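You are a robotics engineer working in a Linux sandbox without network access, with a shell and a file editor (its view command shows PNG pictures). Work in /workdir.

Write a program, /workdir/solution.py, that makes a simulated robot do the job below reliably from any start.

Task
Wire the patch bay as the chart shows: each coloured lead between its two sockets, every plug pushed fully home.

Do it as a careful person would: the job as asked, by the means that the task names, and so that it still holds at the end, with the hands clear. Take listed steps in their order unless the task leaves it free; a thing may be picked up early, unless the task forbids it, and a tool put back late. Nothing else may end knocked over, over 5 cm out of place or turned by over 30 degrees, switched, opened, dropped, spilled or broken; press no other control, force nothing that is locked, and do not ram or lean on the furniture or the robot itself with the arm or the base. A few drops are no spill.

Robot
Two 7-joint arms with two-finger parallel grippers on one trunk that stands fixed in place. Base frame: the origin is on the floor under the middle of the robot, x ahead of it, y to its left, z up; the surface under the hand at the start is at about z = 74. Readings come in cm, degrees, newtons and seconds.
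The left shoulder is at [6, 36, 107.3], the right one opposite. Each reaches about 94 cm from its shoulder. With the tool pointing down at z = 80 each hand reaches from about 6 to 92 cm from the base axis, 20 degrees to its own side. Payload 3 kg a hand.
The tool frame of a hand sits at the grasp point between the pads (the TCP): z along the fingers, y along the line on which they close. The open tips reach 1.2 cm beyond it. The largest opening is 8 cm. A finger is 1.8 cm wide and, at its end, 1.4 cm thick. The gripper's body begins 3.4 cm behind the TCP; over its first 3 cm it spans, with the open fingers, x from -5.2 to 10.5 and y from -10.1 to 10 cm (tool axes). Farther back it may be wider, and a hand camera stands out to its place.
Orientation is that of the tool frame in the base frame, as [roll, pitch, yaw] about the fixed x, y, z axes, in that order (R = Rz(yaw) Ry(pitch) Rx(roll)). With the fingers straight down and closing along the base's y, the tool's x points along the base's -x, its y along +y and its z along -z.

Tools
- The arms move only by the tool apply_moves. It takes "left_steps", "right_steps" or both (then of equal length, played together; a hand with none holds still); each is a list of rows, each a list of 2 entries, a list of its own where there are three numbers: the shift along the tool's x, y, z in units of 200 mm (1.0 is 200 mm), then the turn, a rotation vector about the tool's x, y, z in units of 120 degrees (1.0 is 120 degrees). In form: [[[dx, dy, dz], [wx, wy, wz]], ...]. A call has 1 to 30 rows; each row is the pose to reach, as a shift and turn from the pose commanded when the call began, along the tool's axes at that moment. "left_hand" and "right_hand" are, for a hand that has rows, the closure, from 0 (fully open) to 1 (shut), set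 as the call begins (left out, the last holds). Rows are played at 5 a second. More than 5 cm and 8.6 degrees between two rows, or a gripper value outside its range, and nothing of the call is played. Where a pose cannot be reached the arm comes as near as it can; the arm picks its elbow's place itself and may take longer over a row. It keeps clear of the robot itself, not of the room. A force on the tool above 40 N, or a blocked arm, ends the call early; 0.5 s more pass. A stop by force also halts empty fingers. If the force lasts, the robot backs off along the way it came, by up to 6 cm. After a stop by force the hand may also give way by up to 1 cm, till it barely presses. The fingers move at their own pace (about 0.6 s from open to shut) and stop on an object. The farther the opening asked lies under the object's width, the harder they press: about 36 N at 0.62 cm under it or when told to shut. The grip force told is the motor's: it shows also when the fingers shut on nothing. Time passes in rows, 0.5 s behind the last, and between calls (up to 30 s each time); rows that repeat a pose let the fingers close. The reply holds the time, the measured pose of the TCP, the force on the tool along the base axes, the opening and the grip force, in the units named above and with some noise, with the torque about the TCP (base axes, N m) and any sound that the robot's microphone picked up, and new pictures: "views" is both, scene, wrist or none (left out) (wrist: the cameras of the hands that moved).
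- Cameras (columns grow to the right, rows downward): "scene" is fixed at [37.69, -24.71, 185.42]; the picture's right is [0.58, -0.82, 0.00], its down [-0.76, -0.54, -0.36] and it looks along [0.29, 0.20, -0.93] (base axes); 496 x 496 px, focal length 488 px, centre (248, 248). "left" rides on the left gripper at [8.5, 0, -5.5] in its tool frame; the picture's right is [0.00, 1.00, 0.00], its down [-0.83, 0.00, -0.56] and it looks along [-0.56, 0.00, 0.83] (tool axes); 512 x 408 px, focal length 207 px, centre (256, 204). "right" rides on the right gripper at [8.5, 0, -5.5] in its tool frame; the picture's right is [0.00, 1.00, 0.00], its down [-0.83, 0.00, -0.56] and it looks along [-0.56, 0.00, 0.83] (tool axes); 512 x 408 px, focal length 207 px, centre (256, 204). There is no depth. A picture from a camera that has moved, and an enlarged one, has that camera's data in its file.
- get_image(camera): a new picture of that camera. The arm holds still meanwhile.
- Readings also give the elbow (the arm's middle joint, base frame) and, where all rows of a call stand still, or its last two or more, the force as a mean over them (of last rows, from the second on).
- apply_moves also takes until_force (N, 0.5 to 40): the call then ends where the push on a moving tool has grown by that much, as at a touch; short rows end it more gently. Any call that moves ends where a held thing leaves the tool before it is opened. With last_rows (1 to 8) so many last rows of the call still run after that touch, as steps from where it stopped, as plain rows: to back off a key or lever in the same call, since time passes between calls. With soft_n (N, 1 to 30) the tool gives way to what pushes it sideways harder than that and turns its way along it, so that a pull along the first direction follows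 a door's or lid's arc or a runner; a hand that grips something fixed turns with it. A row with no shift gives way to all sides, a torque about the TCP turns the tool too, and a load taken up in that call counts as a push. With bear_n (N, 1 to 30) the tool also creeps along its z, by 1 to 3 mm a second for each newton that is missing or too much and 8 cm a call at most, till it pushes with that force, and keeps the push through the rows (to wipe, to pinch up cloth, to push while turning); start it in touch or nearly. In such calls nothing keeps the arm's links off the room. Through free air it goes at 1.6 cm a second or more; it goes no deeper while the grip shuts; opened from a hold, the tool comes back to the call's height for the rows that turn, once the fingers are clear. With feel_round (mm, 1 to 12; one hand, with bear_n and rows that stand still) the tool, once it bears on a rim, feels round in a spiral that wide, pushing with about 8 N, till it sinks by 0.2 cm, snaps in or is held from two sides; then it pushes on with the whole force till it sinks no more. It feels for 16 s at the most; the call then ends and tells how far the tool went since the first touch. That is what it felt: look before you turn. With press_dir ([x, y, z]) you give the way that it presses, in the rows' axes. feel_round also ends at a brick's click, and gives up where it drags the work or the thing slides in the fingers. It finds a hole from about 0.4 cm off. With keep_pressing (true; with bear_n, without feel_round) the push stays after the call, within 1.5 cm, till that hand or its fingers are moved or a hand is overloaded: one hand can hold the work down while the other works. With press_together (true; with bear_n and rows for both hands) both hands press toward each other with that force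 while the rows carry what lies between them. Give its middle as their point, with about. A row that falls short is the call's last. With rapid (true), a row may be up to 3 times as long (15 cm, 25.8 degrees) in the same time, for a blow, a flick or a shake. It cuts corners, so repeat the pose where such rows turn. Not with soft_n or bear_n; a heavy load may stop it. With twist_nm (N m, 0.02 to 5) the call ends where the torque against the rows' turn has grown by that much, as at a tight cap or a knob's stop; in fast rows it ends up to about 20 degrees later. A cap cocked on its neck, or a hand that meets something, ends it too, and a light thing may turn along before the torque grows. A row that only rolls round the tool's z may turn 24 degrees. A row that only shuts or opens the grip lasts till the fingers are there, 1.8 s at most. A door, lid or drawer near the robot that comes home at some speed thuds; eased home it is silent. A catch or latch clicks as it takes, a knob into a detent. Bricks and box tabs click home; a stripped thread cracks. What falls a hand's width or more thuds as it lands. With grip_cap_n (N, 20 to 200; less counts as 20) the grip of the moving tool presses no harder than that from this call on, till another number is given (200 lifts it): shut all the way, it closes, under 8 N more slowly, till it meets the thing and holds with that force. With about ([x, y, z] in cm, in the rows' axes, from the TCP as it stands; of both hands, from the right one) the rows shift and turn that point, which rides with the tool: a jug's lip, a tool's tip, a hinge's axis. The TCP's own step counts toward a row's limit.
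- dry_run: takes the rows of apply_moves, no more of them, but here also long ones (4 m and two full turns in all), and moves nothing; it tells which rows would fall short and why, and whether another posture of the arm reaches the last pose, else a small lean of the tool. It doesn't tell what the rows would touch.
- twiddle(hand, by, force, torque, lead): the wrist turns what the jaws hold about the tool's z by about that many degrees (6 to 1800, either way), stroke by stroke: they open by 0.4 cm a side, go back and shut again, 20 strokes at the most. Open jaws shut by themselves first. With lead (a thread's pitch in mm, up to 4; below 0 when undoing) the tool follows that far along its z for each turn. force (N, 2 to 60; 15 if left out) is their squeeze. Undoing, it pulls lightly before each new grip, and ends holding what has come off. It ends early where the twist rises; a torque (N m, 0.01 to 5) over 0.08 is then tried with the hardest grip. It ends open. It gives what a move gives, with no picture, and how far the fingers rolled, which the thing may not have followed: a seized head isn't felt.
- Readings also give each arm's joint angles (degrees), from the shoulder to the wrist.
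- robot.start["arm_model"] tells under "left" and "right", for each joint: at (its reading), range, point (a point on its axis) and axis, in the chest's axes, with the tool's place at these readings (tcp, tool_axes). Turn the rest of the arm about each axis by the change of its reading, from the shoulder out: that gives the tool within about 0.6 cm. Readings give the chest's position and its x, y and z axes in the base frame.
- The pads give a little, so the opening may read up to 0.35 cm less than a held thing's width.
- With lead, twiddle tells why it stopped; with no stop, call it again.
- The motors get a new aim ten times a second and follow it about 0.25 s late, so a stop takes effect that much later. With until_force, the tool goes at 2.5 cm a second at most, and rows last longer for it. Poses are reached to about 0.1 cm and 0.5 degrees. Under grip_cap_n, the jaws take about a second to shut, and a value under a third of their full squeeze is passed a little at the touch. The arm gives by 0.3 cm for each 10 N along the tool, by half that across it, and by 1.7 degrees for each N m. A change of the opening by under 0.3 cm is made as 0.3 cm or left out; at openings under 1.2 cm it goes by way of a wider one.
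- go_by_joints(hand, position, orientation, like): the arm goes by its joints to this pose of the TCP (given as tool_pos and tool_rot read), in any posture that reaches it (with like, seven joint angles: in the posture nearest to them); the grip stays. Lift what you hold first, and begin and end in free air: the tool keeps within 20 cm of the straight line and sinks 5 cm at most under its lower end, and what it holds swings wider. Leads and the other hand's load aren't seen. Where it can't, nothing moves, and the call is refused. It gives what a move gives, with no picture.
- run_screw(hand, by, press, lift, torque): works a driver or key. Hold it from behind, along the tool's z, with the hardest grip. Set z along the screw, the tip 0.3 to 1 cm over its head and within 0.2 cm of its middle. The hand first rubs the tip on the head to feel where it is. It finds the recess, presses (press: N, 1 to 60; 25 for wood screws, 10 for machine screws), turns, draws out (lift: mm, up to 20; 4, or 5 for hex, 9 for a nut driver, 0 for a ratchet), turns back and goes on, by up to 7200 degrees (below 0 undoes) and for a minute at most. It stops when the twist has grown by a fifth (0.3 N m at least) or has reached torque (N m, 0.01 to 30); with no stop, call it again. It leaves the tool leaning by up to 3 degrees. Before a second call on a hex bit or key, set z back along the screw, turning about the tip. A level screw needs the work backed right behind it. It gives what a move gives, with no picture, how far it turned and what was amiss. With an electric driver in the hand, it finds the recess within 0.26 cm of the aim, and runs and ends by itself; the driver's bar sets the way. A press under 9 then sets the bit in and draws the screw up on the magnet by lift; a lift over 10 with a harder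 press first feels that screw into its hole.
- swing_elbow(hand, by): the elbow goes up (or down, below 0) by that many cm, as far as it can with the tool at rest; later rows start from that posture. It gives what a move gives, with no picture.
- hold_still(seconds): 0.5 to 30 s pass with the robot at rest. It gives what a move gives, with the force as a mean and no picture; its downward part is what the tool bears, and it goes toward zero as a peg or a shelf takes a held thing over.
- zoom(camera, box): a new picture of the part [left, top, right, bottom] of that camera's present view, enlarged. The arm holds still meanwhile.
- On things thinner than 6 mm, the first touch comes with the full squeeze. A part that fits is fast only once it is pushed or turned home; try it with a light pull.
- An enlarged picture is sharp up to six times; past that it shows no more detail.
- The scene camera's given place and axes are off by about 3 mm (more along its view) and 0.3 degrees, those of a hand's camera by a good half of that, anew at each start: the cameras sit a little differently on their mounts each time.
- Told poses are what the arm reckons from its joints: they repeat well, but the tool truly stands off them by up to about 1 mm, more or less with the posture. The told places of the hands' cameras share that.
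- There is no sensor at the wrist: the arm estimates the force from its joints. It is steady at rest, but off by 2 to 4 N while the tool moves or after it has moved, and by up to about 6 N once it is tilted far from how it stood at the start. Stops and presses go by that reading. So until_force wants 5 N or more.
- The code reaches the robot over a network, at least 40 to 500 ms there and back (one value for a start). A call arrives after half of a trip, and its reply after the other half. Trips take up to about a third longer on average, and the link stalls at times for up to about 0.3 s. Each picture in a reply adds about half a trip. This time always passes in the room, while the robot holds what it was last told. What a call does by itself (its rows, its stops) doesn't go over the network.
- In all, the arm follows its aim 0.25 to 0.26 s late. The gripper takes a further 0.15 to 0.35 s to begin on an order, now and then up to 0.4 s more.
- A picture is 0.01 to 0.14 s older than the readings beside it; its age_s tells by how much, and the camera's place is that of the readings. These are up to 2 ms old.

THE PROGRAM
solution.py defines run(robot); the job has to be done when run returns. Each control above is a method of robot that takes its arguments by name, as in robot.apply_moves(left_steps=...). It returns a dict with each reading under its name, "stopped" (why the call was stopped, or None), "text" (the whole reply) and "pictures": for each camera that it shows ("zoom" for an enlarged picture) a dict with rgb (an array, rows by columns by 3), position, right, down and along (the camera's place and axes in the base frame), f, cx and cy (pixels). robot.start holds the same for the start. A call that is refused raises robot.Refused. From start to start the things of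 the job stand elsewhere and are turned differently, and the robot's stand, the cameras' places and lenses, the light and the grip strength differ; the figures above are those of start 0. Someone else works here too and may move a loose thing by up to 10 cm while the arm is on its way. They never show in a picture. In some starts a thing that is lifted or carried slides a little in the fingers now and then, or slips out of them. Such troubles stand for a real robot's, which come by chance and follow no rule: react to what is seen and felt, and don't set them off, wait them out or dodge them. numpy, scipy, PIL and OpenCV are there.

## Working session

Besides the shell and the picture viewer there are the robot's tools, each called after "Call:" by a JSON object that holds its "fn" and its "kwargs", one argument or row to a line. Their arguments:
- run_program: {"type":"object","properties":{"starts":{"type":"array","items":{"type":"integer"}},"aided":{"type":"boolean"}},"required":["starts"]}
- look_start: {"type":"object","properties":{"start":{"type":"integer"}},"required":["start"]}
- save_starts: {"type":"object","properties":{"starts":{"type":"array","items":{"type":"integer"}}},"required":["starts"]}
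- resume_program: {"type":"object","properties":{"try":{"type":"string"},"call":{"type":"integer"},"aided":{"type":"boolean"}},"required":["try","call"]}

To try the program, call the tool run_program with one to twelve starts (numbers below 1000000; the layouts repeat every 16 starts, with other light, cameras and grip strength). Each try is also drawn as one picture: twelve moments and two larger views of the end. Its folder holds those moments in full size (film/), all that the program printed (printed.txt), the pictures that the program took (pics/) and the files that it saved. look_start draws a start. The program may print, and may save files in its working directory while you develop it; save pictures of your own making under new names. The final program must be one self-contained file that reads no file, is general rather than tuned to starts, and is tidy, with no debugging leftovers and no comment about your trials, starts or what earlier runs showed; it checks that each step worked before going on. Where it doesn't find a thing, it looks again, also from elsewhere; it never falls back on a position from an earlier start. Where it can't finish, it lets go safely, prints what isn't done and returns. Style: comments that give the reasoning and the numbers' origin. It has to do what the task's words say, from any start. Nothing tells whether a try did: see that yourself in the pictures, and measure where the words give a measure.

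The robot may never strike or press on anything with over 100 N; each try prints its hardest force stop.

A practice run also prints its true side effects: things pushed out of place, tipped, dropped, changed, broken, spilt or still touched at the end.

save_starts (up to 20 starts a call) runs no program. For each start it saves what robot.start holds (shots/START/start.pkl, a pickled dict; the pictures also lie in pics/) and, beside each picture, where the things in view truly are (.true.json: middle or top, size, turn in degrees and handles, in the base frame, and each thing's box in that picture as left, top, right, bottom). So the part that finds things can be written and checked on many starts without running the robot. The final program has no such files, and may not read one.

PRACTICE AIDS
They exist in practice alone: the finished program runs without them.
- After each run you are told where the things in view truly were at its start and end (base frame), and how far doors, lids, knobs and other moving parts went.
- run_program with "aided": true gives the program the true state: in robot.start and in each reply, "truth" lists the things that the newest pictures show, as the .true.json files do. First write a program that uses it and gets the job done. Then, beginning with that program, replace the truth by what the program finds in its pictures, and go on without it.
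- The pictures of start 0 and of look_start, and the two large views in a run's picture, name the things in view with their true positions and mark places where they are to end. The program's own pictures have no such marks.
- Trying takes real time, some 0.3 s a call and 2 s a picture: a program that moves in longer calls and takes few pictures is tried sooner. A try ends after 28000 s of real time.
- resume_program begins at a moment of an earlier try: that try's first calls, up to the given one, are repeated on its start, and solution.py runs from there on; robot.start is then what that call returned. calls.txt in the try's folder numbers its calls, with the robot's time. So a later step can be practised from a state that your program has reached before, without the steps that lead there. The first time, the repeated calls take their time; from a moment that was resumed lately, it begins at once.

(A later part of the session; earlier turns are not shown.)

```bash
                raise Trouble("the bay can't be made out")
        arms.move({hand: [aim(max(-depth(), 5.0)), aim(0.7)]}, 1.6)
        arms.arrive(hand, aim(0.7))
        self.check_hold(hand, colour)
        before = arms.pose(hand)  #DBG
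        reply = arms.play({hand: [arms.pose(hand)] * 3}, bear_n=PUSH, feel_round=spiral, press_dir=axis.tolist())
        snapped = "snap" in reply["text"]
        say('feel', (arms.pose(hand) - before), 'depth', round(depth(), 2), snapped, str(reply['stopped'])[:60], arms.width(hand))  #DBG
        self.check_hold(hand, colour)
        if not snapped and depth() > 0.5:
            snapped = self.push(hand)
            say('soft', (arms.pose(hand) - before), 'depth', round(depth(), 2), snapped, arms.width(hand))  #DBG
            self.check_hold(hand, colour)
        # The pin is 3 cm long.  Half of that in is in, and the inspection sees to the rest.
        if not snapped and depth() < 1.8:
            arms.move({hand: [shifted(arms.pose(hand), 3 * UP)]}, 2.0)
            self.rise(hand)
            return False
        self.seated[socket] = colour
        self.let_go(hand)
        if not snapped:
            self.press_home(hand, socket)
        return True

    def push(self, hand):
        """Push on a plug that binds, with a yielding hand that lets the socket steer; gives whether it snapped."""
        return "snap" in self.arms.play({hand: [self.arms.pose(hand)] * 15}, bear_n=30, soft_n=2)["text"]

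    def let_go(self, hand):
        # 2.5 cm frees the barrel and keeps the fingers off the plugs next to it.
        self.arms.grip(hand, 2.5)
        self.rise(hand)

    def take_seated(self, hand, socket):
        """Close the fingers on the barrel of a plug that stands in its socket; gives whether it is there."""
        arms = self.arms
        self.travel(hand, hand_pose(self.bay.socket(socket) + 15 * UP, self.bay.yaw), 2.5)
        self.track_bay(arms.look(hand))
        height = SEATED_TOP - BARREL_HALF - END_ON.along + self.proud.get(socket, 0.0)
        pose = hand_pose(self.bay.socket(socket) + height * UP, self.bay.yaw)
        arms.move({hand: [shifted(pose, 10 * UP), shifted(pose, 4 * UP)]}, 1.6)
        arms.move({hand: [pose]}, 0.5, until_force=15)
        self.take(hand, END_ON)
        say('RECOVER seated grip', socket, arms.pose(hand) - pose, arms.width(hand))  #DBG
        if arms.width(hand) < END_ON.width - 0.25:
            del self.seated[socket]
        return socket in self.seated

    def press_home(self, hand, socket):
        """Take a plug that stands in its socket afresh, now in line with it, and push."""
        if self.take_seated(hand, socket):
            before = self.arms.pose(hand)  #DBG
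            self.push(hand)
            say('RECOVER pressed', 'snap' in self.arms.now['text'], self.arms.pose(hand) - before)  #DBG
        self.proud.pop(socket, None)
        self.let_go(hand)

    def nearer_hand(self, socket):
        return min(HANDS, key=lambda hand: self.arms.stretch(hand, self.bay.socket(socket)))

    def seat(self, hand, colour, socket, upright):
        """Plug in what the hand shows to the other one from the upright pose."""
        if self.insert(hand, colour, socket, 5):
            return
        # It may have turned in the fingers on the way, so it is measured once more.
        self.show(hand, upright)
        if not self.insert(hand, colour, socket, 9):
            raise Trouble(f"the {colour} plug didn't find its socket")

    def show(self, hand, upright):
        other = OTHER[hand]
        watch = self.watch_pose(other, upright[:3] - 3.2 * UP)
        self.arms.move({hand: [upright], other: [shifted(watch, [0, 8 * SIDE[other], 3]), watch]},
                       3.5, openings={other: PASS_OPENING})

    # ---- one plug from the table to its socket

    def open_sockets(self, colour):
        """The front socket comes first: from there the cord hangs clear of the back row."""
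        return [socket for socket in sorted(self.chart[colour]) if socket not in self.seated]

    def wire(self, colour):
        """Bring one plug of the lead to its socket, or else to a place from where that can be done."""
        arms, socket = self.arms, self.open_sockets(colour)[0]
        giver, plug, hold, view = self.choose_pick(colour)
        plug = self.pick(giver, colour, plug, hold, view)
        taker, anchor, mouth = OTHER[giver], self.anchor(colour), self.bay.socket(socket)
        direct = hold is BY_PIN and colour not in self.caught and arms.stretch(taker, mouth) <= REACH
        if anchor is None:
            if colour in self.caught:
                self.draw_out(giver, colour, plug, view)
            else:
                self.hang(giver, colour, plug)
        self.loose[colour] = []
        if not direct:
            (self.lay_out if anchor is None else self.put_down)(giver, colour)
            return
        if anchor is None:
            spot = self.free_spot(colour, mouth[:2] - [23, 0])
            stage = hand_pose([spot[0] + 3, (spot[1] + mouth[1]) / 2, CRUISE - 1])
        else:
            # The cord ties this plug to the seated one, so the hands meet close to that.
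            stage = hand_pose([min(anchor[0], mouth[0]) - 11, (anchor[1] + mouth[1]) / 2, CRUISE - 1])
        watch = self.watch_pose(taker, stage[:3] + [2.2, 0, -1.6])
        if anchor is None:
            say('spot', spot)  #DBG
            self.bring(giver, spot, stage, [shifted(watch, [0, 14 * SIDE[taker], 0]), watch])
            self.expected[colour] = spot + [4, 0, 0]
        else:
            arms.move({giver: [shifted(arms.pose(giver), 8 * UP), stage], taker: [arms.pose(taker), watch]},
                      openings={taker: PASS_OPENING})
        self.seat(taker, colour, socket, self.hand_over(giver, colour))

    def replug(self, colour):
        """A lead's loose end can't be got at: pull its seated plug, which drags that end out,
        and lay it in front of the bay on the way back to the socket."""
        arms = self.arms
        socket = next(socket for socket in self.chart[colour] if socket in self.seated)
        hand = self.nearer_hand(socket)
        if not self.take_seated(hand, socket):
            self.let_go(hand)
            return
        del self.seated[socket]
        arms.move({hand: [shifted(arms.pose(hand), 4.5 * UP)]}, 0.5)
        self.rise(hand)
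        arms.move({hand: [at_height(arms.pose(hand), HANG)]}, 2.5)
        spot = self.free_spot(colour, self.bay.socket(socket)[:2] - [22, 0])
        # The cord leaves this hold on the camera's side, and hangs some 4 cm out.
        upright = hand_pose([spot[0] + 4, spot[1], CRUISE + 2])
        arms.move({hand: [at_height(upright, HANG)]}, 3.5)
        self.show(hand, upright)
        self.loose[colour], self.expected[colour] = [], spot
        self.seat(hand, colour, socket, upright)

    def make_safe(self, colour=None):
        """After a failed step: bring both hands up and apart, and lay down what is held."""
        arms = self.arms
        holding = [hand for hand in HANDS if arms.now[hand + "_grasp_force"] > 5 and arms.width(hand) > 0.15]
        keeper = holding[0] if holding and colour else None
        for hand in sorted(HANDS, key=lambda hand: hand == keeper):
            try:
                if hand in holding and hand != keeper:
                    arms.grip(hand, arms.width(hand) + 1.2)
                pose = arms.pose(hand)
                if pose[4] < -25:
                    # Leaning toward the other hand: the empty one backs out the way it came.
                    back = pose if hand == keeper else shifted(pose, -5 * tool_axes(pose)[:, 2])
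                    aside = 0 if hand == keeper else 16 * SIDE[hand]
                    arms.move({hand: [back, hand_pose(back[:3] + [0, aside, 0])]})
                elif pose[2] < ARCH and self.seated and self.bay.gap(pose[:3]) < 0:
                    self.rise(hand)
                elif pose[2] < CRUISE:
                    arms.move({hand: [at_height(pose, CRUISE)]}, 2.5)
                if hand == keeper:
                    self.put_down(hand, colour)
            except Trouble as trouble:  #DBG
                say('UNSAFE', trouble)  #DBG
                arms.grip(hand, PASS_OPENING)  #DBG
            except Trouble:
                arms.grip(hand, PASS_OPENING)

    # ---- the whole job

    def attempt(self, step, colour=None):
        """Do a step from the parked posture; gives the trouble, if any, with the hands made safe."""
        try:
            self.park()
            step()
        except Trouble as trouble:
            say('TROUBLE', trouble)  #DBG
            self.make_safe(colour)
            return trouble
        return None

    def wire_all(self, queue):
        """Work through the leads.  Each has ten turns, of which an easy one needs two."""
        turns = collections.Counter()
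        while queue := [colour for colour in queue if self.open_sockets(colour) and turns[colour] < 10]:
            colour = queue[0]
            turns[colour] += 1
            say('=====', colour, self.open_sockets(colour)[0])  #DBG
            trouble = self.attempt(lambda: self.wire(colour), colour)
            if self.anchor(colour) is not None:
                if isinstance(trouble, Blocked):
                    self.attempt(lambda: self.replug(colour), colour)
            elif isinstance(trouble, Blocked) or trouble and turns[colour] % 3 == 0:
                # It waits until the others are out of its way.
                queue = queue[1:] + [colour]

    def inspect(self):
        """Look along the panel from several places, and note how far each plug stands out."""
        tops = {socket: [] for socket in self.seated}
        for turn_number, places in enumerate(((24, 8), (8, 24), (16, 16), (30, 0), (0, 30))):
            if turn_number >= 2 and all(tops.values()):
                break
            eyes = {hand: self.bay.world([-23 + 0.2 * aside, aside * SIDE[hand]]) + 16 * UP
                    for hand, aside in zip(HANDS, places)}
            self.arms.move({hand: [hand_pose(eye, bearing(self.bay.origin - eye), -35)]
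                            for hand, eye in eyes.items()}, openings=dict.fromkeys(HANDS, 8))
            for hand in HANDS:
                view = self.arms.look(hand, self.bay.origin + 2 * UP, 13)
                if self.track_bay(view):
                    for socket, found in tops.items():
                        top = barrel_top(view, self.bay, self.seated[socket], socket)
                        found += [] if top is None else [top]
        say('CHECK', {s: np.round(np.array(t) - SEATED_TOP, 2).tolist() for s, t in tops.items()})  #DBG
        tops = {socket: np.median(found) for socket, found in tops.items() if found}
        # The plugs are each other's gauge, which takes out what error the pictures share.
        level = np.clip(np.median([SEATED_TOP, *tops.values()]), SEATED_TOP - 0.07, SEATED_TOP + 0.07)
        self.proud = {socket: top - level for socket, top in tops.items()}

    def finish(self, queue):
        """Wire all leads, then press on every plug that stands out or can't be seen, and look again."""
        presses = collections.Counter()
        for _ in range(4):
            self.wire_all(queue)
            if self.attempt(self.inspect):
                continue
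            # 0.06 cm is three times the scatter of the measurement.
            doubtful = [socket for socket in self.seated
                        if (self.proud[socket] > 0.06 and presses[socket] < 2 if socket in self.proud
                            else not presses[socket])]
            if not doubtful:
                return
            for socket in doubtful:
                presses[socket] += 1
                self.attempt(lambda: self.press_home(self.nearer_hand(socket), socket))

    def undone(self):
        if self.chart is None:
            return ["the bay or the chart could not be made out, so nothing is wired"]
        faults = []
        for colour, sockets in self.chart.items():
            for socket in sockets:
                name = f"{'front' if socket[0] == FRONT else 'back'} socket {socket[1]}"
                if socket not in self.seated:
                    faults.append(f"the {colour} lead is not plugged into {name}")
                elif self.proud.get(socket, 0.0) > 0.1:
                    faults.append(f"the {colour} plug in {name} seems not to be fully home")
        return faults

    def run(self):
        for _ in range(4):
            try:
                self.survey()
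                break
            except Trouble as trouble:
                say('TROUBLE', trouble)  #DBG
                print(f"Looking again: {trouble}.")
        else:
            return
        queue = self.order()
        say('order', queue)  #DBG
        self.finish(queue)
        HOOK(self, None)  #DBG


def run(robot):
    job = Job(robot)
    try:
        job.run()
    except Exception as error:      # whatever it was, the hands must end empty and clear
        print(f"Stopped early: {error!r}")
        import traceback; say('TROUBLE', traceback.format_exc())  #DBG
        with contextlib.suppress(Trouble):
            job.make_safe()
    with contextlib.suppress(Trouble):
        job.park()
    for fault in job.undone():
        print(f"Not done: {fault}.")
EOF
python - <<'EOF'
def edit(p,a,b):
    s=open(p).read(); assert s.count(a)==1,(p,a); open(p,'w').write(s.replace(a,b))
edit('src/10_geom.py','import copy\n','import contextlib\nimport copy\n')
edit('src/50_plug.py','''    def cord(self):''','''    def apart(self, other):
        return np.linalg.norm(self.centre - other.centre)

    def cord(self):''')
edit('src/30_bay.py','''    def flatten(self''','''    def outward(self, point):
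        """Normal of the side that is nearest to a point."""
        place = self.local(point)[:2]
        side = (np.abs(place) - BAY_HALF).argmax()
        return np.sign(place[side]) * self.axes[:, side]

    def flatten(self''')
edit('res.py','job.caught = set();','job.caught = set(); job.holds = {}; job.proud = {};')
edit('lg.sh',"RECOVER|CHECK'","RECOVER|CHECK|grip (barrel|cord)'")
EOF
./mk.sh; python --version; python -m pyflakes solution.py 2>&1 | head; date
```

```text
1679 solution.py
Python 3.13.15
python3.13: No module named pyflakes
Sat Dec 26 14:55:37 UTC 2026
```

```bash
cd /workdir && ls && cat mk.sh lg.sh && wc -l src/*.py dbg.py && cat src/70_job.py
```

```text
__pycache__
base.py
c1.py
c2.py
dbg.py
e1.py
e10.py
e11.py
e2.py
e20.py
e21.py
e22.py
e23.py
e24.py
e25.py
e26.py
e27.py
e3.py
e4.py
e5.py
e6.py
e7.py
e8.py
e9.py
h1.py
lg.sh
m1.py
m2.py
mk.sh
mont.py
pics
res.py
runs
shots
solution.py
src
src_v1
src_v2
src_v3
start0
summ.py
t1.py
t10.py
t11.py
t12.py
t2.py
t3.py
t4.py
t5.py
t6.py
t7.py
t8.py
t9.py
tr.sh
v
x.py
#!/bin/bash
# mk.sh [extra.py]: development build
cat src/*.py dbg.py $1 > solution.py; python -m py_compile solution.py && wc -l solution.py
#!/bin/bash
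# lg.sh run : the unusual lines of a log
python - "$@" <<'PY'
import re, sys
for run in sys.argv[1:]:
    print('#####', run); last = None; shown = None; n = 0
    for l in open('runs/%s/log.txt' % run):
        l = l.rstrip(); odd = False
        if '=====' in l:
            odd = last is not None and l.split('=====')[1] == last.split('=====')[1]; last = l; n += 1
        elif re.search('TROUBLE|HOOKED|UNSAFE|GAVE|soft|False (stop|None)|touched True|RECOVER|CHECK|grip (barrel|cord)', l): odd = True
        elif ' took ' in l: odd = not 1.2 < float(l.split('took')[1].split()[0]) < 1.37
        elif ' feel ' in l: odd = not 2.9 < float(l.split('depth')[1].split()[0]) < 3.35
        elif ' held ' in l:
            v = [float(x) for x in re.findall(r'-?[\d.]+(?:e-?\d+)?', l.split('held')[1])]
            odd = v[3] < 0.35 or (abs(v[2] - 90) > 6 or abs(v[0]) > 0.5 or abs(v[1] - 1.2) > 0.4 if v[2] > 44 and v[1] > 0 else abs(v[2]) > 15 or abs(v[1] + 3) > 0.45)
        if odd:
            if shown != last and l != last: print(last)
            shown = last; print(l[:190])
    print('cycles', n)
PY
   75 src/10_geom.py
   65 src/20_view.py
  168 src/30_bay.py
   63 src/40_chart.py
  272 src/50_plug.py
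  143 src/60_arms.py
  867 src/70_job.py
   26 dbg.py
 1679 total

# ------------------------------------------------------------------ the job

CRUISE = 98.0       # TCP height at which the fingers clear the cords that stand on the bay
ARCH = 94.0         # TCP height at which the camera's top is above the highest arch a cord can make
HANG = 120.0        # TCP height at which a lead (33 cm of cord and a plug) hangs free
REACH = 77.0        # from the shoulder with the tool down; about 80 is the very limit
NEAR_X = 38.0       # leads are put down no nearer than this: the table ends at about 30
TETHER = 24.0       # how far from its seated plug a lead's other end may be laid: 33 cm less the sag
PALM = -3.6         # tool z of the hand's underside, found by touch
PUSH = 27.0         # a socket's spring gives at 16 to 20 N
CLEAR = 0.45        # rating of a plug in plain view; clutter stays under it

PICK_OPENING = 2.1  # leaves 0.4 cm each side of a barrel, and the fingers fit between two plugs
PASS_OPENING = 5.0  # wide enough to look between the fingers
PARKED = [-12, -22, 12, 150, 6, 51, -49]    # joint angles from which a whole cycle stays off their ends

# Costs by which picks are compared; an easy one costs about 7.
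TIGHT = 4.0         # a hold that intrudes by 0.5 cm, which uses up the margin
DETOUR = 20.0       # the lead can only be laid somewhere better, to be picked again
HOPELESS = 100.0

# Ways to hold a plug: the place along it, and what the jaws then read.
Hold = collections.namedtuple("Hold", "name along width")
BY_PIN = Hold("pin", 3.0, 0.55)         # the 1.8 cm finger is 0.55 cm clear of the barrel
BY_BARREL = Hold("barrel", 0.0, 1.3)    # bears a pull; the smooth pin slips at 10 N
BY_CORD = Hold("cord", -3.9, 0.35)      # just behind the boot, where it still runs straight
END_ON = Hold("barrel", -1.1, 1.3)      # for plugging in; leaves the cord room under the palm


def hand_points(opening):
    """Points (tool axes) on the parts of the hand that come lowest, and in the gap that the pads sweep."""
    profile = [(out, 1.2) for out in (-opening / 2, -opening / 4, 0, 0.35, 0.7, 1.05, 1.4)]
    profile += [(1.5, 0.0), (2.6, -1.5), (2.6, PALM)]
    fingers = [[x, sign * (opening / 2 + out), z]
               for x in (-0.9, -0.3, 0.3, 0.9) for sign in (-1, 1) for out, z in profile]
    body = grid([-3.2, -1.6, 0, 1.6, 3.2], np.linspace(-10, 10, 17), [PALM])
    middle = grid([-5.2, 6.5, 8.5, 10.5], [-2, 0, 2], [PALM])       # the rear box and the camera
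    return np.vstack([fingers, body, middle])


class Blocked(Trouble):
    """No plug of the lead can be picked where it lies."""


class Job:
    def __init__(self, robot):
        self.arms = Arms(robot)
        self.scene = View(robot.start["pictures"]["scene"])
        self.bay = None
        self.marks = ring_marks()
        self.chart = None
        self.loose = {}         # colour: its plugs, as last seen lying about
        self.expected = {}      # colour: where to look for it first
        self.caught = set()     # colours whose cords run under the bay
        self.shunned = []       # places of picks that failed
        self.holds = {}         # hand: how it last took a plug
        self.seated = {}        # socket: colour
        self.proud = {}         # socket: how far its plug was last seen to stand out

    # ---- getting about

    def parking(self, hand):
        return hand_pose([46, 36 * SIDE[hand], CRUISE + 3], -45 * SIDE[hand])

    def way(self, hand, pose):
        """Up to cruising height, over, and down to the pose."""
        start = self.arms.pose(hand)
        if np.linalg.norm((pose - start)[:2]) < 1.0:
            return [pose]
        return [at_height(end, max(end[2], CRUISE - 2)) for end in (start, pose)] + [pose]

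    def travel(self, hand, pose, opening=None):
        """Send a hand to a pose; the other makes room if it is within one and a half hands' widths."""
        paths = {hand: self.way(hand, pose)}
        other = OTHER[hand]
        if SIDE[other] * (self.arms.pose(other)[1] - pose[1]) < 28:
            away = self.parking(other)
            away[1] = SIDE[other] * max(36, SIDE[other] * pose[1] + 30)
            paths[other] = self.way(other, away)[:2]
        self.arms.move(paths, openings=None if opening is None else {hand: opening})

    def park(self):
        """Both arms go to their own side, into a known posture: the elbows drift with every cycle."""
        arms = self.arms
        for hand in sorted(HANDS, key=lambda hand: SIDE[hand] * arms.pose(hand)[1]):
            if np.abs(arms.joints(hand) - PARKED).max() > 10:
                try:
                    arms.go_by_joints(hand, self.parking(hand), PARKED)
                except Trouble:
                    arms.move({hand: self.way(hand, self.parking(hand))})
                    arms.go_by_joints(hand, self.parking(hand), PARKED)

    def rise(self, hand):
        """Bring a hand up from among the cords on the bay.

        The camera may be under an arch of cord, and would lift the bay by it.  So the hand
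        draws back, camera last, and feels its way up; if it is held, it tries other ways out.
        7 N is above the noise of the force and below the 9 N that begin to pull a plug.
        """
        arms = self.arms
        start = arms.pose(hand)
        start = hand_pose([*start[:2], max(start[2], self.bay.origin[2] + 6.1)], start[3])
        # After a push the arm's aim lies below the hand, so the first lift can fall short.
        for _ in range(2):
            if arms.pose(hand)[2] > start[2] - 0.5 or arms.move({hand: [start]}, 0.8, until_force=7):
                break
        for draw, swing in ((5, 0), (5, 35), (0, 45), (5, -35), (0, -45), (8, 0), (-4, 0), (0, 0)):
            low = start + np.r_[draw * heading(start[3]), swing, 0, 0]
            arms.move({hand: [low]}, 2.0)
            if not arms.move({hand: [at_height(low, ARCH)]}, 0.8, until_force=7):
                arms.move({hand: [at_height(low, CRUISE + 3)]})
                return
            say('HOOKED', draw, swing, arms.pose(hand), arms.force(hand))  #DBG
            SNAP2(self, hand)  #DBG
            arms.move({hand: [low]}, 2.0)
        raise Trouble(f"the {hand} hand is caught in a cord")

    # ---- the first look round

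    def spot_bay(self):
        """Find the bay afresh, first in the pictures at hand, then from other places."""
        middle = Bay([66, 0, TABLE + BAY_HEIGHT, 0, 0, 0])      # where both arms can work
        if self.bay is None:
            fits = [search_bay(view, middle, self.marks) for view in self.arms.first_view.values()]
            bay, count = max(fits, key=lambda fit: fit[1])
            if count >= 13:
                self.bay = bay
                return
        for hand, x, y in (("left", 56, 4), ("right", 62, -10), ("left", 62, 14), ("right", 50, -4)):
            self.travel(hand, hand_pose([x, y, CRUISE + 3]), 8)
            bay, count = search_bay(self.arms.look(hand), Bay([x + 8, y, *middle.pose[2:]]), self.marks)
            if count >= 13:
                self.bay = bay
                return
        raise Trouble("the bay was not found")

    def track_bay(self, view):
        """Bring the bay's pose up to date: it is loose, and tugged cords shift it."""
        bay, count = refine_bay(view, self.bay, self.marks)
        if count < 10:
            found, more = search_bay(view, self.bay, self.marks)
            if more > count + 1:
                bay, count = found, more
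        say('bay', bay.pose, count)  #DBG
        if count >= 6:
            self.bay = bay
        return count >= 6

    def calibrate_cameras(self):
        """Both hands look at the rings, turned left, turned right and tipped toward the chart."""
        self.spot_bay()
        self.arms.camera_error = {hand: np.zeros(6) for hand in HANDS}
        views = []
        for back, yaw, pitch in ((4, -45, 0), (4, 45, 0), (17, 0, -35)):
            self.arms.move({hand: [hand_pose(self.bay.origin + [-back, 13.5 * SIDE[hand], 18], yaw, pitch)]
                            for hand in HANDS}, openings=dict.fromkeys(HANDS, 8))
            views += [(hand, self.arms.look(hand)) for hand in HANDS]
        errors, self.bay, misfit = calibrate(views, self.bay)
        say('calib', errors, self.bay.pose, misfit)  #DBG
        if misfit > 0.2:
            raise Trouble("the cameras don't agree on the bay's place")
        self.arms.camera_error = errors

    def find_chart(self):
        chart = read_chart(self.scene, self.bay)
        for hand, back, aside, height in (("left", 17, 13, 18), ("right", 17, 13, 18),
                                          ("left", 20, 0, 24), ("right", 12, 3, 26)):
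            if not chart:
                self.travel(hand, hand_pose(self.bay.origin + [-back, aside * SIDE[hand], height], 0, -40), 8)
                chart = read_chart(self.arms.look(hand, chart_place(self.bay), 20), self.bay)
        if not chart:
            raise Trouble("the chart could not be read")
        return chart

    def survey(self):
        """Find the bay, the chart and the leads."""
        self.calibrate_cameras()
        chart = self.find_chart()
        side_view = {hand: hand_pose([53, 30 * SIDE[hand] - 2, CRUISE + 2]) for hand in HANDS}
        # From here the whole panel shows in front of the fingers.
        self.arms.move({"left": [hand_pose(self.bay.origin + [-2, 0, 15], self.bay.yaw)],
                        "right": [shifted(side_view["right"], [0, min(self.bay.origin[1], 0), 0])]})
        view = self.arms.look("left", self.bay.origin, 13)
        if not self.track_bay(view):
            raise Trouble("the bay was lost")
        self.marks = ring_marks() + print_marks(view, self.bay)
        self.arms.move({hand: [side_view[hand]] for hand in HANDS})
        self.chart, self.loose = chart, {colour: [] for colour in chart}
        for hand in HANDS:
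            middle = np.array([58, side_view[hand][1], TABLE])
            self.note_plugs(self.arms.look(hand, middle, 24), middle)
        for colour, plugs in self.loose.items():
            if plugs:
                self.expected[colour] = max(plugs, key=lambda plug: plug.rating).centre
        say('chart', self.chart, len(self.marks))  #DBG
        for colour, plugs in self.loose.items(): say(colour, [(p.pose[[0, 1, 3]].round(1).tolist(), round(float(p.rating), 2)) for p in plugs])  #DBG

    def order(self):
        """The leads in the order in which they are least in each other's way."""
        def cost(plug, sockets, others):
            return self.best_grip("left", plug, BY_PIN, sockets, others)[0]

        def harm(first, second):
            firsts, seconds = self.loose[first], self.loose[second]
            if not firsts or not seconds:
                return 0.0
            # The first's seated plugs may keep the hand from the second's; the second's from the first's.
            seated = min(cost(plug, self.chart[first], []) - cost(plug, [], []) for plug in seconds)
            crowded = min(cost(plug, [], seconds) for plug in firsts)
            # The second's cord may lie across the first's plugs.
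            cords = np.vstack([plug.cord() for plug in seconds])
            across = np.mean([distance(plug.points(), cords) < 2.0 for plug in firsts])
            # If it runs under the bay, the hand has to rise at that edge, best before cords stand there.
            edge = cords[np.abs(self.bay.gap(cords) - 0.5) < 1.5]
            sockets = np.array([self.bay.socket(socket) for socket in self.chart[first]])
            rising = 0.5 + 3.0 * (1 - ramp(distance(edge, sockets), 7, 15)) if len(edge) else 0.0
            # Otherwise clear the table from the bay outward.
            farther = self.bay.gap(self.expected[first]) > self.bay.gap(self.expected[second])
            return 3.0 * (seated > 1) + 3.0 * (crowded > TIGHT) + 2.0 * across + rising + 0.1 * farther

        table = {pair: harm(*pair) for pair in itertools.permutations(self.chart, 2)}
        return list(min(itertools.permutations(self.chart),
                        key=lambda order: sum(table[pair] for pair in itertools.combinations(order, 2))))

    # ---- finding a plug and choosing how to take it

    def note_plugs(self, view, middle, wanted=None):
        """Bring the list of loose plugs up to date in the part of the table that a view shows."""
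        for colour, known in self.loose.items():
            found = []
            if self.open_sockets(colour):
                # A dropped plug may also lie on a cord, lean on something or lie on the panel.
                for height in (BARREL_R, 2.5, BAY_HEIGHT + BARREL_R):
                    found += [plug for plug in find_plugs(view, colour, middle, TABLE + height)
                              if plug.rating > CLEAR and self.could_lie_there(plug)]
                    if found or colour != wanted:
                        break
            self.loose[colour] = found + [plug for plug in known if not view.shows(plug.points()).all()
                                          and all(plug.apart(other) > 2 for other in found)]

    def could_lie_there(self, plug):
        """Seated plugs, too, look like lying ones from somewhere; but then they would lie in the bay."""
< truncated lines 334-650 >
... push.
            if abs(arms.width(taker) - END_ON.width) < 0.13:
                break
            arms.grip(taker, 3.5)
            arms.move({taker: [reach(0, 2.0), reach(3, 2.2)]}, 1.4)
        else:
            arms.move({taker: [reach(8, 4)]})
            raise Trouble(f"the {taker} hand missed the {colour} plug's barrel")
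        arms.grip(giver, PASS_OPENING)
        upright = hand_pose(give[:3] + [0, 5 * SIDE[taker], 3])
        watch = self.watch_pose(giver, upright[:3] - 3.2 * UP)
        arms.move({giver: [shifted(give, -5 * tool_axes(give)[:, 2]), watch],
                   taker: [grasp, 0.7 * grasp + 0.3 * upright, upright]})
        return upright

    # ---- plugging in

    def insert(self, hand, colour, socket, spiral):
        """Push the plug into the socket and let go; gives whether it found the socket."""
        arms = self.arms
        centre, axis = self.measure_hold(hand, colour)
        pitch = np.degrees(np.arctan2(axis[2], axis[0])) - 90
        if abs(pitch) > 15 or centre[2] < 0.3:
            raise Trouble(f"the {colour} plug has shifted in the fingers")
        tip = centre + PIN_TIP * axis

        def aim(height):
            pose = hand_pose(self.bay.socket(socket) + height * UP, self.bay.yaw, pitch)
            return shifted(pose, -tool_axes(pose) @ tip)

        def depth():
            pose = arms.pose(hand)
            return self.bay.socket(socket)[2] - (pose[:3] + tool_axes(pose) @ tip)[2]

        self.travel(hand, aim(7.0))
        if not self.track_bay(arms.look(hand)):
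            arms.move({hand: [aim(13.0)]})
            if not self.track_bay(arms.look(hand)):
                raise Trouble("the bay can't be made out")
        arms.move({hand: [aim(max(-depth(), 5.0)), aim(0.7)]}, 1.6)
        arms.arrive(hand, aim(0.7))
        self.check_hold(hand, colour)
        before = arms.pose(hand)  #DBG
        reply = arms.play({hand: [arms.pose(hand)] * 3}, bear_n=PUSH, feel_round=spiral, press_dir=axis.tolist())
        snapped = "snap" in reply["text"]
        say('feel', (arms.pose(hand) - before), 'depth', round(depth(), 2), snapped, str(reply['stopped'])[:60], arms.width(hand))  #DBG
        self.check_hold(hand, colour)
        if not snapped and depth() > 0.5:
            snapped = self.push(hand)
            say('soft', (arms.pose(hand) - before), 'depth', round(depth(), 2), snapped, arms.width(hand))  #DBG
            self.check_hold(hand, colour)
        # The pin is 3 cm long.  Half of that in is in, and the inspection sees to the rest.
        if not snapped and depth() < 1.8:
            arms.move({hand: [shifted(arms.pose(hand), 3 * UP)]}, 2.0)
            self.rise(hand)
            return False
        self.seated[socket] = colour
        self.let_go(hand)
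        if not snapped:
            self.press_home(hand, socket)
        return True

    def push(self, hand):
        """Push on a plug that binds, with a yielding hand that lets the socket steer; gives whether it snapped."""
        return "snap" in self.arms.play({hand: [self.arms.pose(hand)] * 15}, bear_n=30, soft_n=2)["text"]

    def let_go(self, hand):
        # 2.5 cm frees the barrel and keeps the fingers off the plugs next to it.
        self.arms.grip(hand, 2.5)
        self.rise(hand)

    def take_seated(self, hand, socket):
        """Close the fingers on the barrel of a plug that stands in its socket; gives whether it is there."""
        arms = self.arms
        self.travel(hand, hand_pose(self.bay.socket(socket) + 15 * UP, self.bay.yaw), 2.5)
        self.track_bay(arms.look(hand))
        height = SEATED_TOP - BARREL_HALF - END_ON.along + self.proud.get(socket, 0.0)
        pose = hand_pose(self.bay.socket(socket) + height * UP, self.bay.yaw)
        arms.move({hand: [shifted(pose, 10 * UP), shifted(pose, 4 * UP)]}, 1.6)
        arms.move({hand: [pose]}, 0.5, until_force=15)
        self.take(hand, END_ON)
        say('RECOVER seated grip', socket, arms.pose(hand) - pose, arms.width(hand))  #DBG
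        if arms.width(hand) < END_ON.width - 0.25:
            del self.seated[socket]
        return socket in self.seated

    def press_home(self, hand, socket):
        """Take a plug that stands in its socket afresh, now in line with it, and push."""
        if self.take_seated(hand, socket):
            before = self.arms.pose(hand)  #DBG
            self.push(hand)
            say('RECOVER pressed', 'snap' in self.arms.now['text'], self.arms.pose(hand) - before)  #DBG
        self.proud.pop(socket, None)
        self.let_go(hand)

    def nearer_hand(self, socket):
        return min(HANDS, key=lambda hand: self.arms.stretch(hand, self.bay.socket(socket)))

    def seat(self, hand, colour, socket, upright):
        """Plug in what the hand shows to the other one from the upright pose."""
        if self.insert(hand, colour, socket, 5):
            return
        # It may have turned in the fingers on the way, so it is measured once more.
        self.show(hand, upright)
        if not self.insert(hand, colour, socket, 9):
            raise Trouble(f"the {colour} plug didn't find its socket")

    def show(self, hand, upright):
        other = OTHER[hand]
        watch = self.watch_pose(other, upright[:3] - 3.2 * UP)
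        self.arms.move({hand: [upright], other: [shifted(watch, [0, 8 * SIDE[other], 3]), watch]},
                       3.5, openings={other: PASS_OPENING})

    # ---- one plug from the table to its socket

    def open_sockets(self, colour):
        """The front socket comes first: from there the cord hangs clear of the back row."""
        return [socket for socket in sorted(self.chart[colour]) if socket not in self.seated]

    def wire(self, colour):
        """Bring one plug of the lead to its socket, or else to a place from where that can be done."""
        arms, socket = self.arms, self.open_sockets(colour)[0]
        giver, plug, hold, view = self.choose_pick(colour)
        plug = self.pick(giver, colour, plug, hold, view)
        taker, anchor, mouth = OTHER[giver], self.anchor(colour), self.bay.socket(socket)
        direct = hold is BY_PIN and colour not in self.caught and arms.stretch(taker, mouth) <= REACH
        if anchor is None:
            if colour in self.caught:
                self.draw_out(giver, colour, plug, view)
            else:
                self.hang(giver, colour, plug)
        self.loose[colour] = []
        if not direct:
            (self.lay_out if anchor is None else self.put_down)(giver, colour)
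            return
        if anchor is None:
            spot = self.free_spot(colour, mouth[:2] - [23, 0])
            stage = hand_pose([spot[0] + 3, (spot[1] + mouth[1]) / 2, CRUISE - 1])
        else:
            # The cord ties this plug to the seated one, so the hands meet close to that.
            stage = hand_pose([min(anchor[0], mouth[0]) - 11, (anchor[1] + mouth[1]) / 2, CRUISE - 1])
        watch = self.watch_pose(taker, stage[:3] + [2.2, 0, -1.6])
        if anchor is None:
            say('spot', spot)  #DBG
            self.bring(giver, spot, stage, [shifted(watch, [0, 14 * SIDE[taker], 0]), watch])
            self.expected[colour] = spot + [4, 0, 0]
        else:
            arms.move({giver: [shifted(arms.pose(giver), 8 * UP), stage], taker: [arms.pose(taker), watch]},
                      openings={taker: PASS_OPENING})
        self.seat(taker, colour, socket, self.hand_over(giver, colour))

    def replug(self, colour):
        """A lead's loose end can't be got at: pull its seated plug, which drags that end out,
        and lay it in front of the bay on the way back to the socket."""
        arms = self.arms
        socket = next(socket for socket in self.chart[colour] if socket in self.seated)
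        hand = self.nearer_hand(socket)
        if not self.take_seated(hand, socket):
            self.let_go(hand)
            return
        del self.seated[socket]
        arms.move({hand: [shifted(arms.pose(hand), 4.5 * UP)]}, 0.5)
        self.rise(hand)
        arms.move({hand: [at_height(arms.pose(hand), HANG)]}, 2.5)
        spot = self.free_spot(colour, self.bay.socket(socket)[:2] - [22, 0])
        # The cord leaves this hold on the camera's side, and hangs some 4 cm out.
        upright = hand_pose([spot[0] + 4, spot[1], CRUISE + 2])
        arms.move({hand: [at_height(upright, HANG)]}, 3.5)
        self.show(hand, upright)
        self.loose[colour], self.expected[colour] = [], spot
        self.seat(hand, colour, socket, upright)

    def make_safe(self, colour=None):
        """After a failed step: bring both hands up and apart, and lay down what is held."""
        arms = self.arms
        holding = [hand for hand in HANDS if arms.now[hand + "_grasp_force"] > 5 and arms.width(hand) > 0.15]
        keeper = holding[0] if holding and colour else None
        for hand in sorted(HANDS, key=lambda hand: hand == keeper):
            try:
                if hand in holding and hand != keeper:
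                    arms.grip(hand, arms.width(hand) + 1.2)
                pose = arms.pose(hand)
                if pose[4] < -25:
                    # Leaning toward the other hand: the empty one backs out the way it came.
                    back = pose if hand == keeper else shifted(pose, -5 * tool_axes(pose)[:, 2])
                    aside = 0 if hand == keeper else 16 * SIDE[hand]
                    arms.move({hand: [back, hand_pose(back[:3] + [0, aside, 0])]})
                elif pose[2] < ARCH and self.seated and self.bay.gap(pose[:3]) < 0:
                    self.rise(hand)
                elif pose[2] < CRUISE:
                    arms.move({hand: [at_height(pose, CRUISE)]}, 2.5)
                if hand == keeper:
                    self.put_down(hand, colour)
            except Trouble as trouble:  #DBG
                say('UNSAFE', trouble)  #DBG
                arms.grip(hand, PASS_OPENING)  #DBG
            except Trouble:
                arms.grip(hand, PASS_OPENING)

    # ---- the whole job

    def attempt(self, step, colour=None):
        """Do a step from the parked posture; gives the trouble, if any, with the hands made safe."""
        try:
            self.park()
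            step()
        except Trouble as trouble:
            say('TROUBLE', trouble)  #DBG
            self.make_safe(colour)
            return trouble
        return None

    def wire_all(self, queue):
        """Work through the leads.  Each has ten turns, of which an easy one needs two."""
        turns = collections.Counter()
        while queue := [colour for colour in queue if self.open_sockets(colour) and turns[colour] < 10]:
            colour = queue[0]
            turns[colour] += 1
            say('=====', colour, self.open_sockets(colour)[0])  #DBG
            trouble = self.attempt(lambda: self.wire(colour), colour)
            if self.anchor(colour) is not None:
                if isinstance(trouble, Blocked):
                    self.attempt(lambda: self.replug(colour), colour)
            elif isinstance(trouble, Blocked) or trouble and turns[colour] % 3 == 0:
                # It waits until the others are out of its way.
                queue = queue[1:] + [colour]

    def inspect(self):
        """Look along the panel from several places, and note how far each plug stands out."""
        tops = {socket: [] for socket in self.seated}
        for turn_number, places in enumerate(((24, 8), (8, 24), (16, 16), (30, 0), (0, 30))):
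            if turn_number >= 2 and all(tops.values()):
                break
            eyes = {hand: self.bay.world([-23 + 0.2 * aside, aside * SIDE[hand]]) + 16 * UP
                    for hand, aside in zip(HANDS, places)}
            self.arms.move({hand: [hand_pose(eye, bearing(self.bay.origin - eye), -35)]
                            for hand, eye in eyes.items()}, openings=dict.fromkeys(HANDS, 8))
            for hand in HANDS:
                view = self.arms.look(hand, self.bay.origin + 2 * UP, 13)
                if self.track_bay(view):
                    for socket, found in tops.items():
                        top = barrel_top(view, self.bay, self.seated[socket], socket)
                        found += [] if top is None else [top]
        say('CHECK', {s: np.round(np.array(t) - SEATED_TOP, 2).tolist() for s, t in tops.items()})  #DBG
        tops = {socket: np.median(found) for socket, found in tops.items() if found}
        # The plugs are each other's gauge, which takes out what error the pictures share.
        level = np.clip(np.median([SEATED_TOP, *tops.values()]), SEATED_TOP - 0.07, SEATED_TOP + 0.07)
        self.proud = {socket: top - level for socket, top in tops.items()}

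    def finish(self, queue):
        """Wire all leads, then press on every plug that stands out or can't be seen, and look again."""
        presses = collections.Counter()
        for _ in range(4):
            self.wire_all(queue)
            if self.attempt(self.inspect):
                continue
            # 0.06 cm is three times the scatter of the measurement.
            doubtful = [socket for socket in self.seated
                        if (self.proud[socket] > 0.06 and presses[socket] < 2 if socket in self.proud
                            else not presses[socket])]
            if not doubtful:
                return
            for socket in doubtful:
                presses[socket] += 1
                self.attempt(lambda: self.press_home(self.nearer_hand(socket), socket))

    def undone(self):
        if self.chart is None:
            return ["the bay or the chart could not be made out, so nothing is wired"]
        faults = []
        for colour, sockets in self.chart.items():
            for socket in sockets:
                name = f"{'front' if socket[0] == FRONT else 'back'} socket {socket[1]}"
                if socket not in self.seated:
                    faults.append(f"the {colour} lead is not plugged into {name}")
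                elif self.proud.get(socket, 0.0) > 0.1:
                    faults.append(f"the {colour} plug in {name} seems not to be fully home")
        return faults

    def run(self):
        for _ in range(4):
            try:
                self.survey()
                break
            except Trouble as trouble:
                say('TROUBLE', trouble)  #DBG
                print(f"Looking again: {trouble}.")
        else:
            return
        queue = self.order()
        say('order', queue)  #DBG
        self.finish(queue)
        HOOK(self, None)  #DBG


def run(robot):
    job = Job(robot)
    try:
        job.run()
    except Exception as error:      # whatever it was, the hands must end empty and clear
        print(f"Stopped early: {error!r}")
        import traceback; say('TROUBLE', traceback.format_exc())  #DBG
        with contextlib.suppress(Trouble):
            job.make_safe()
    with contextlib.suppress(Trouble):
        job.park()
    for fault in job.undone():
        print(f"Not done: {fault}.")
```

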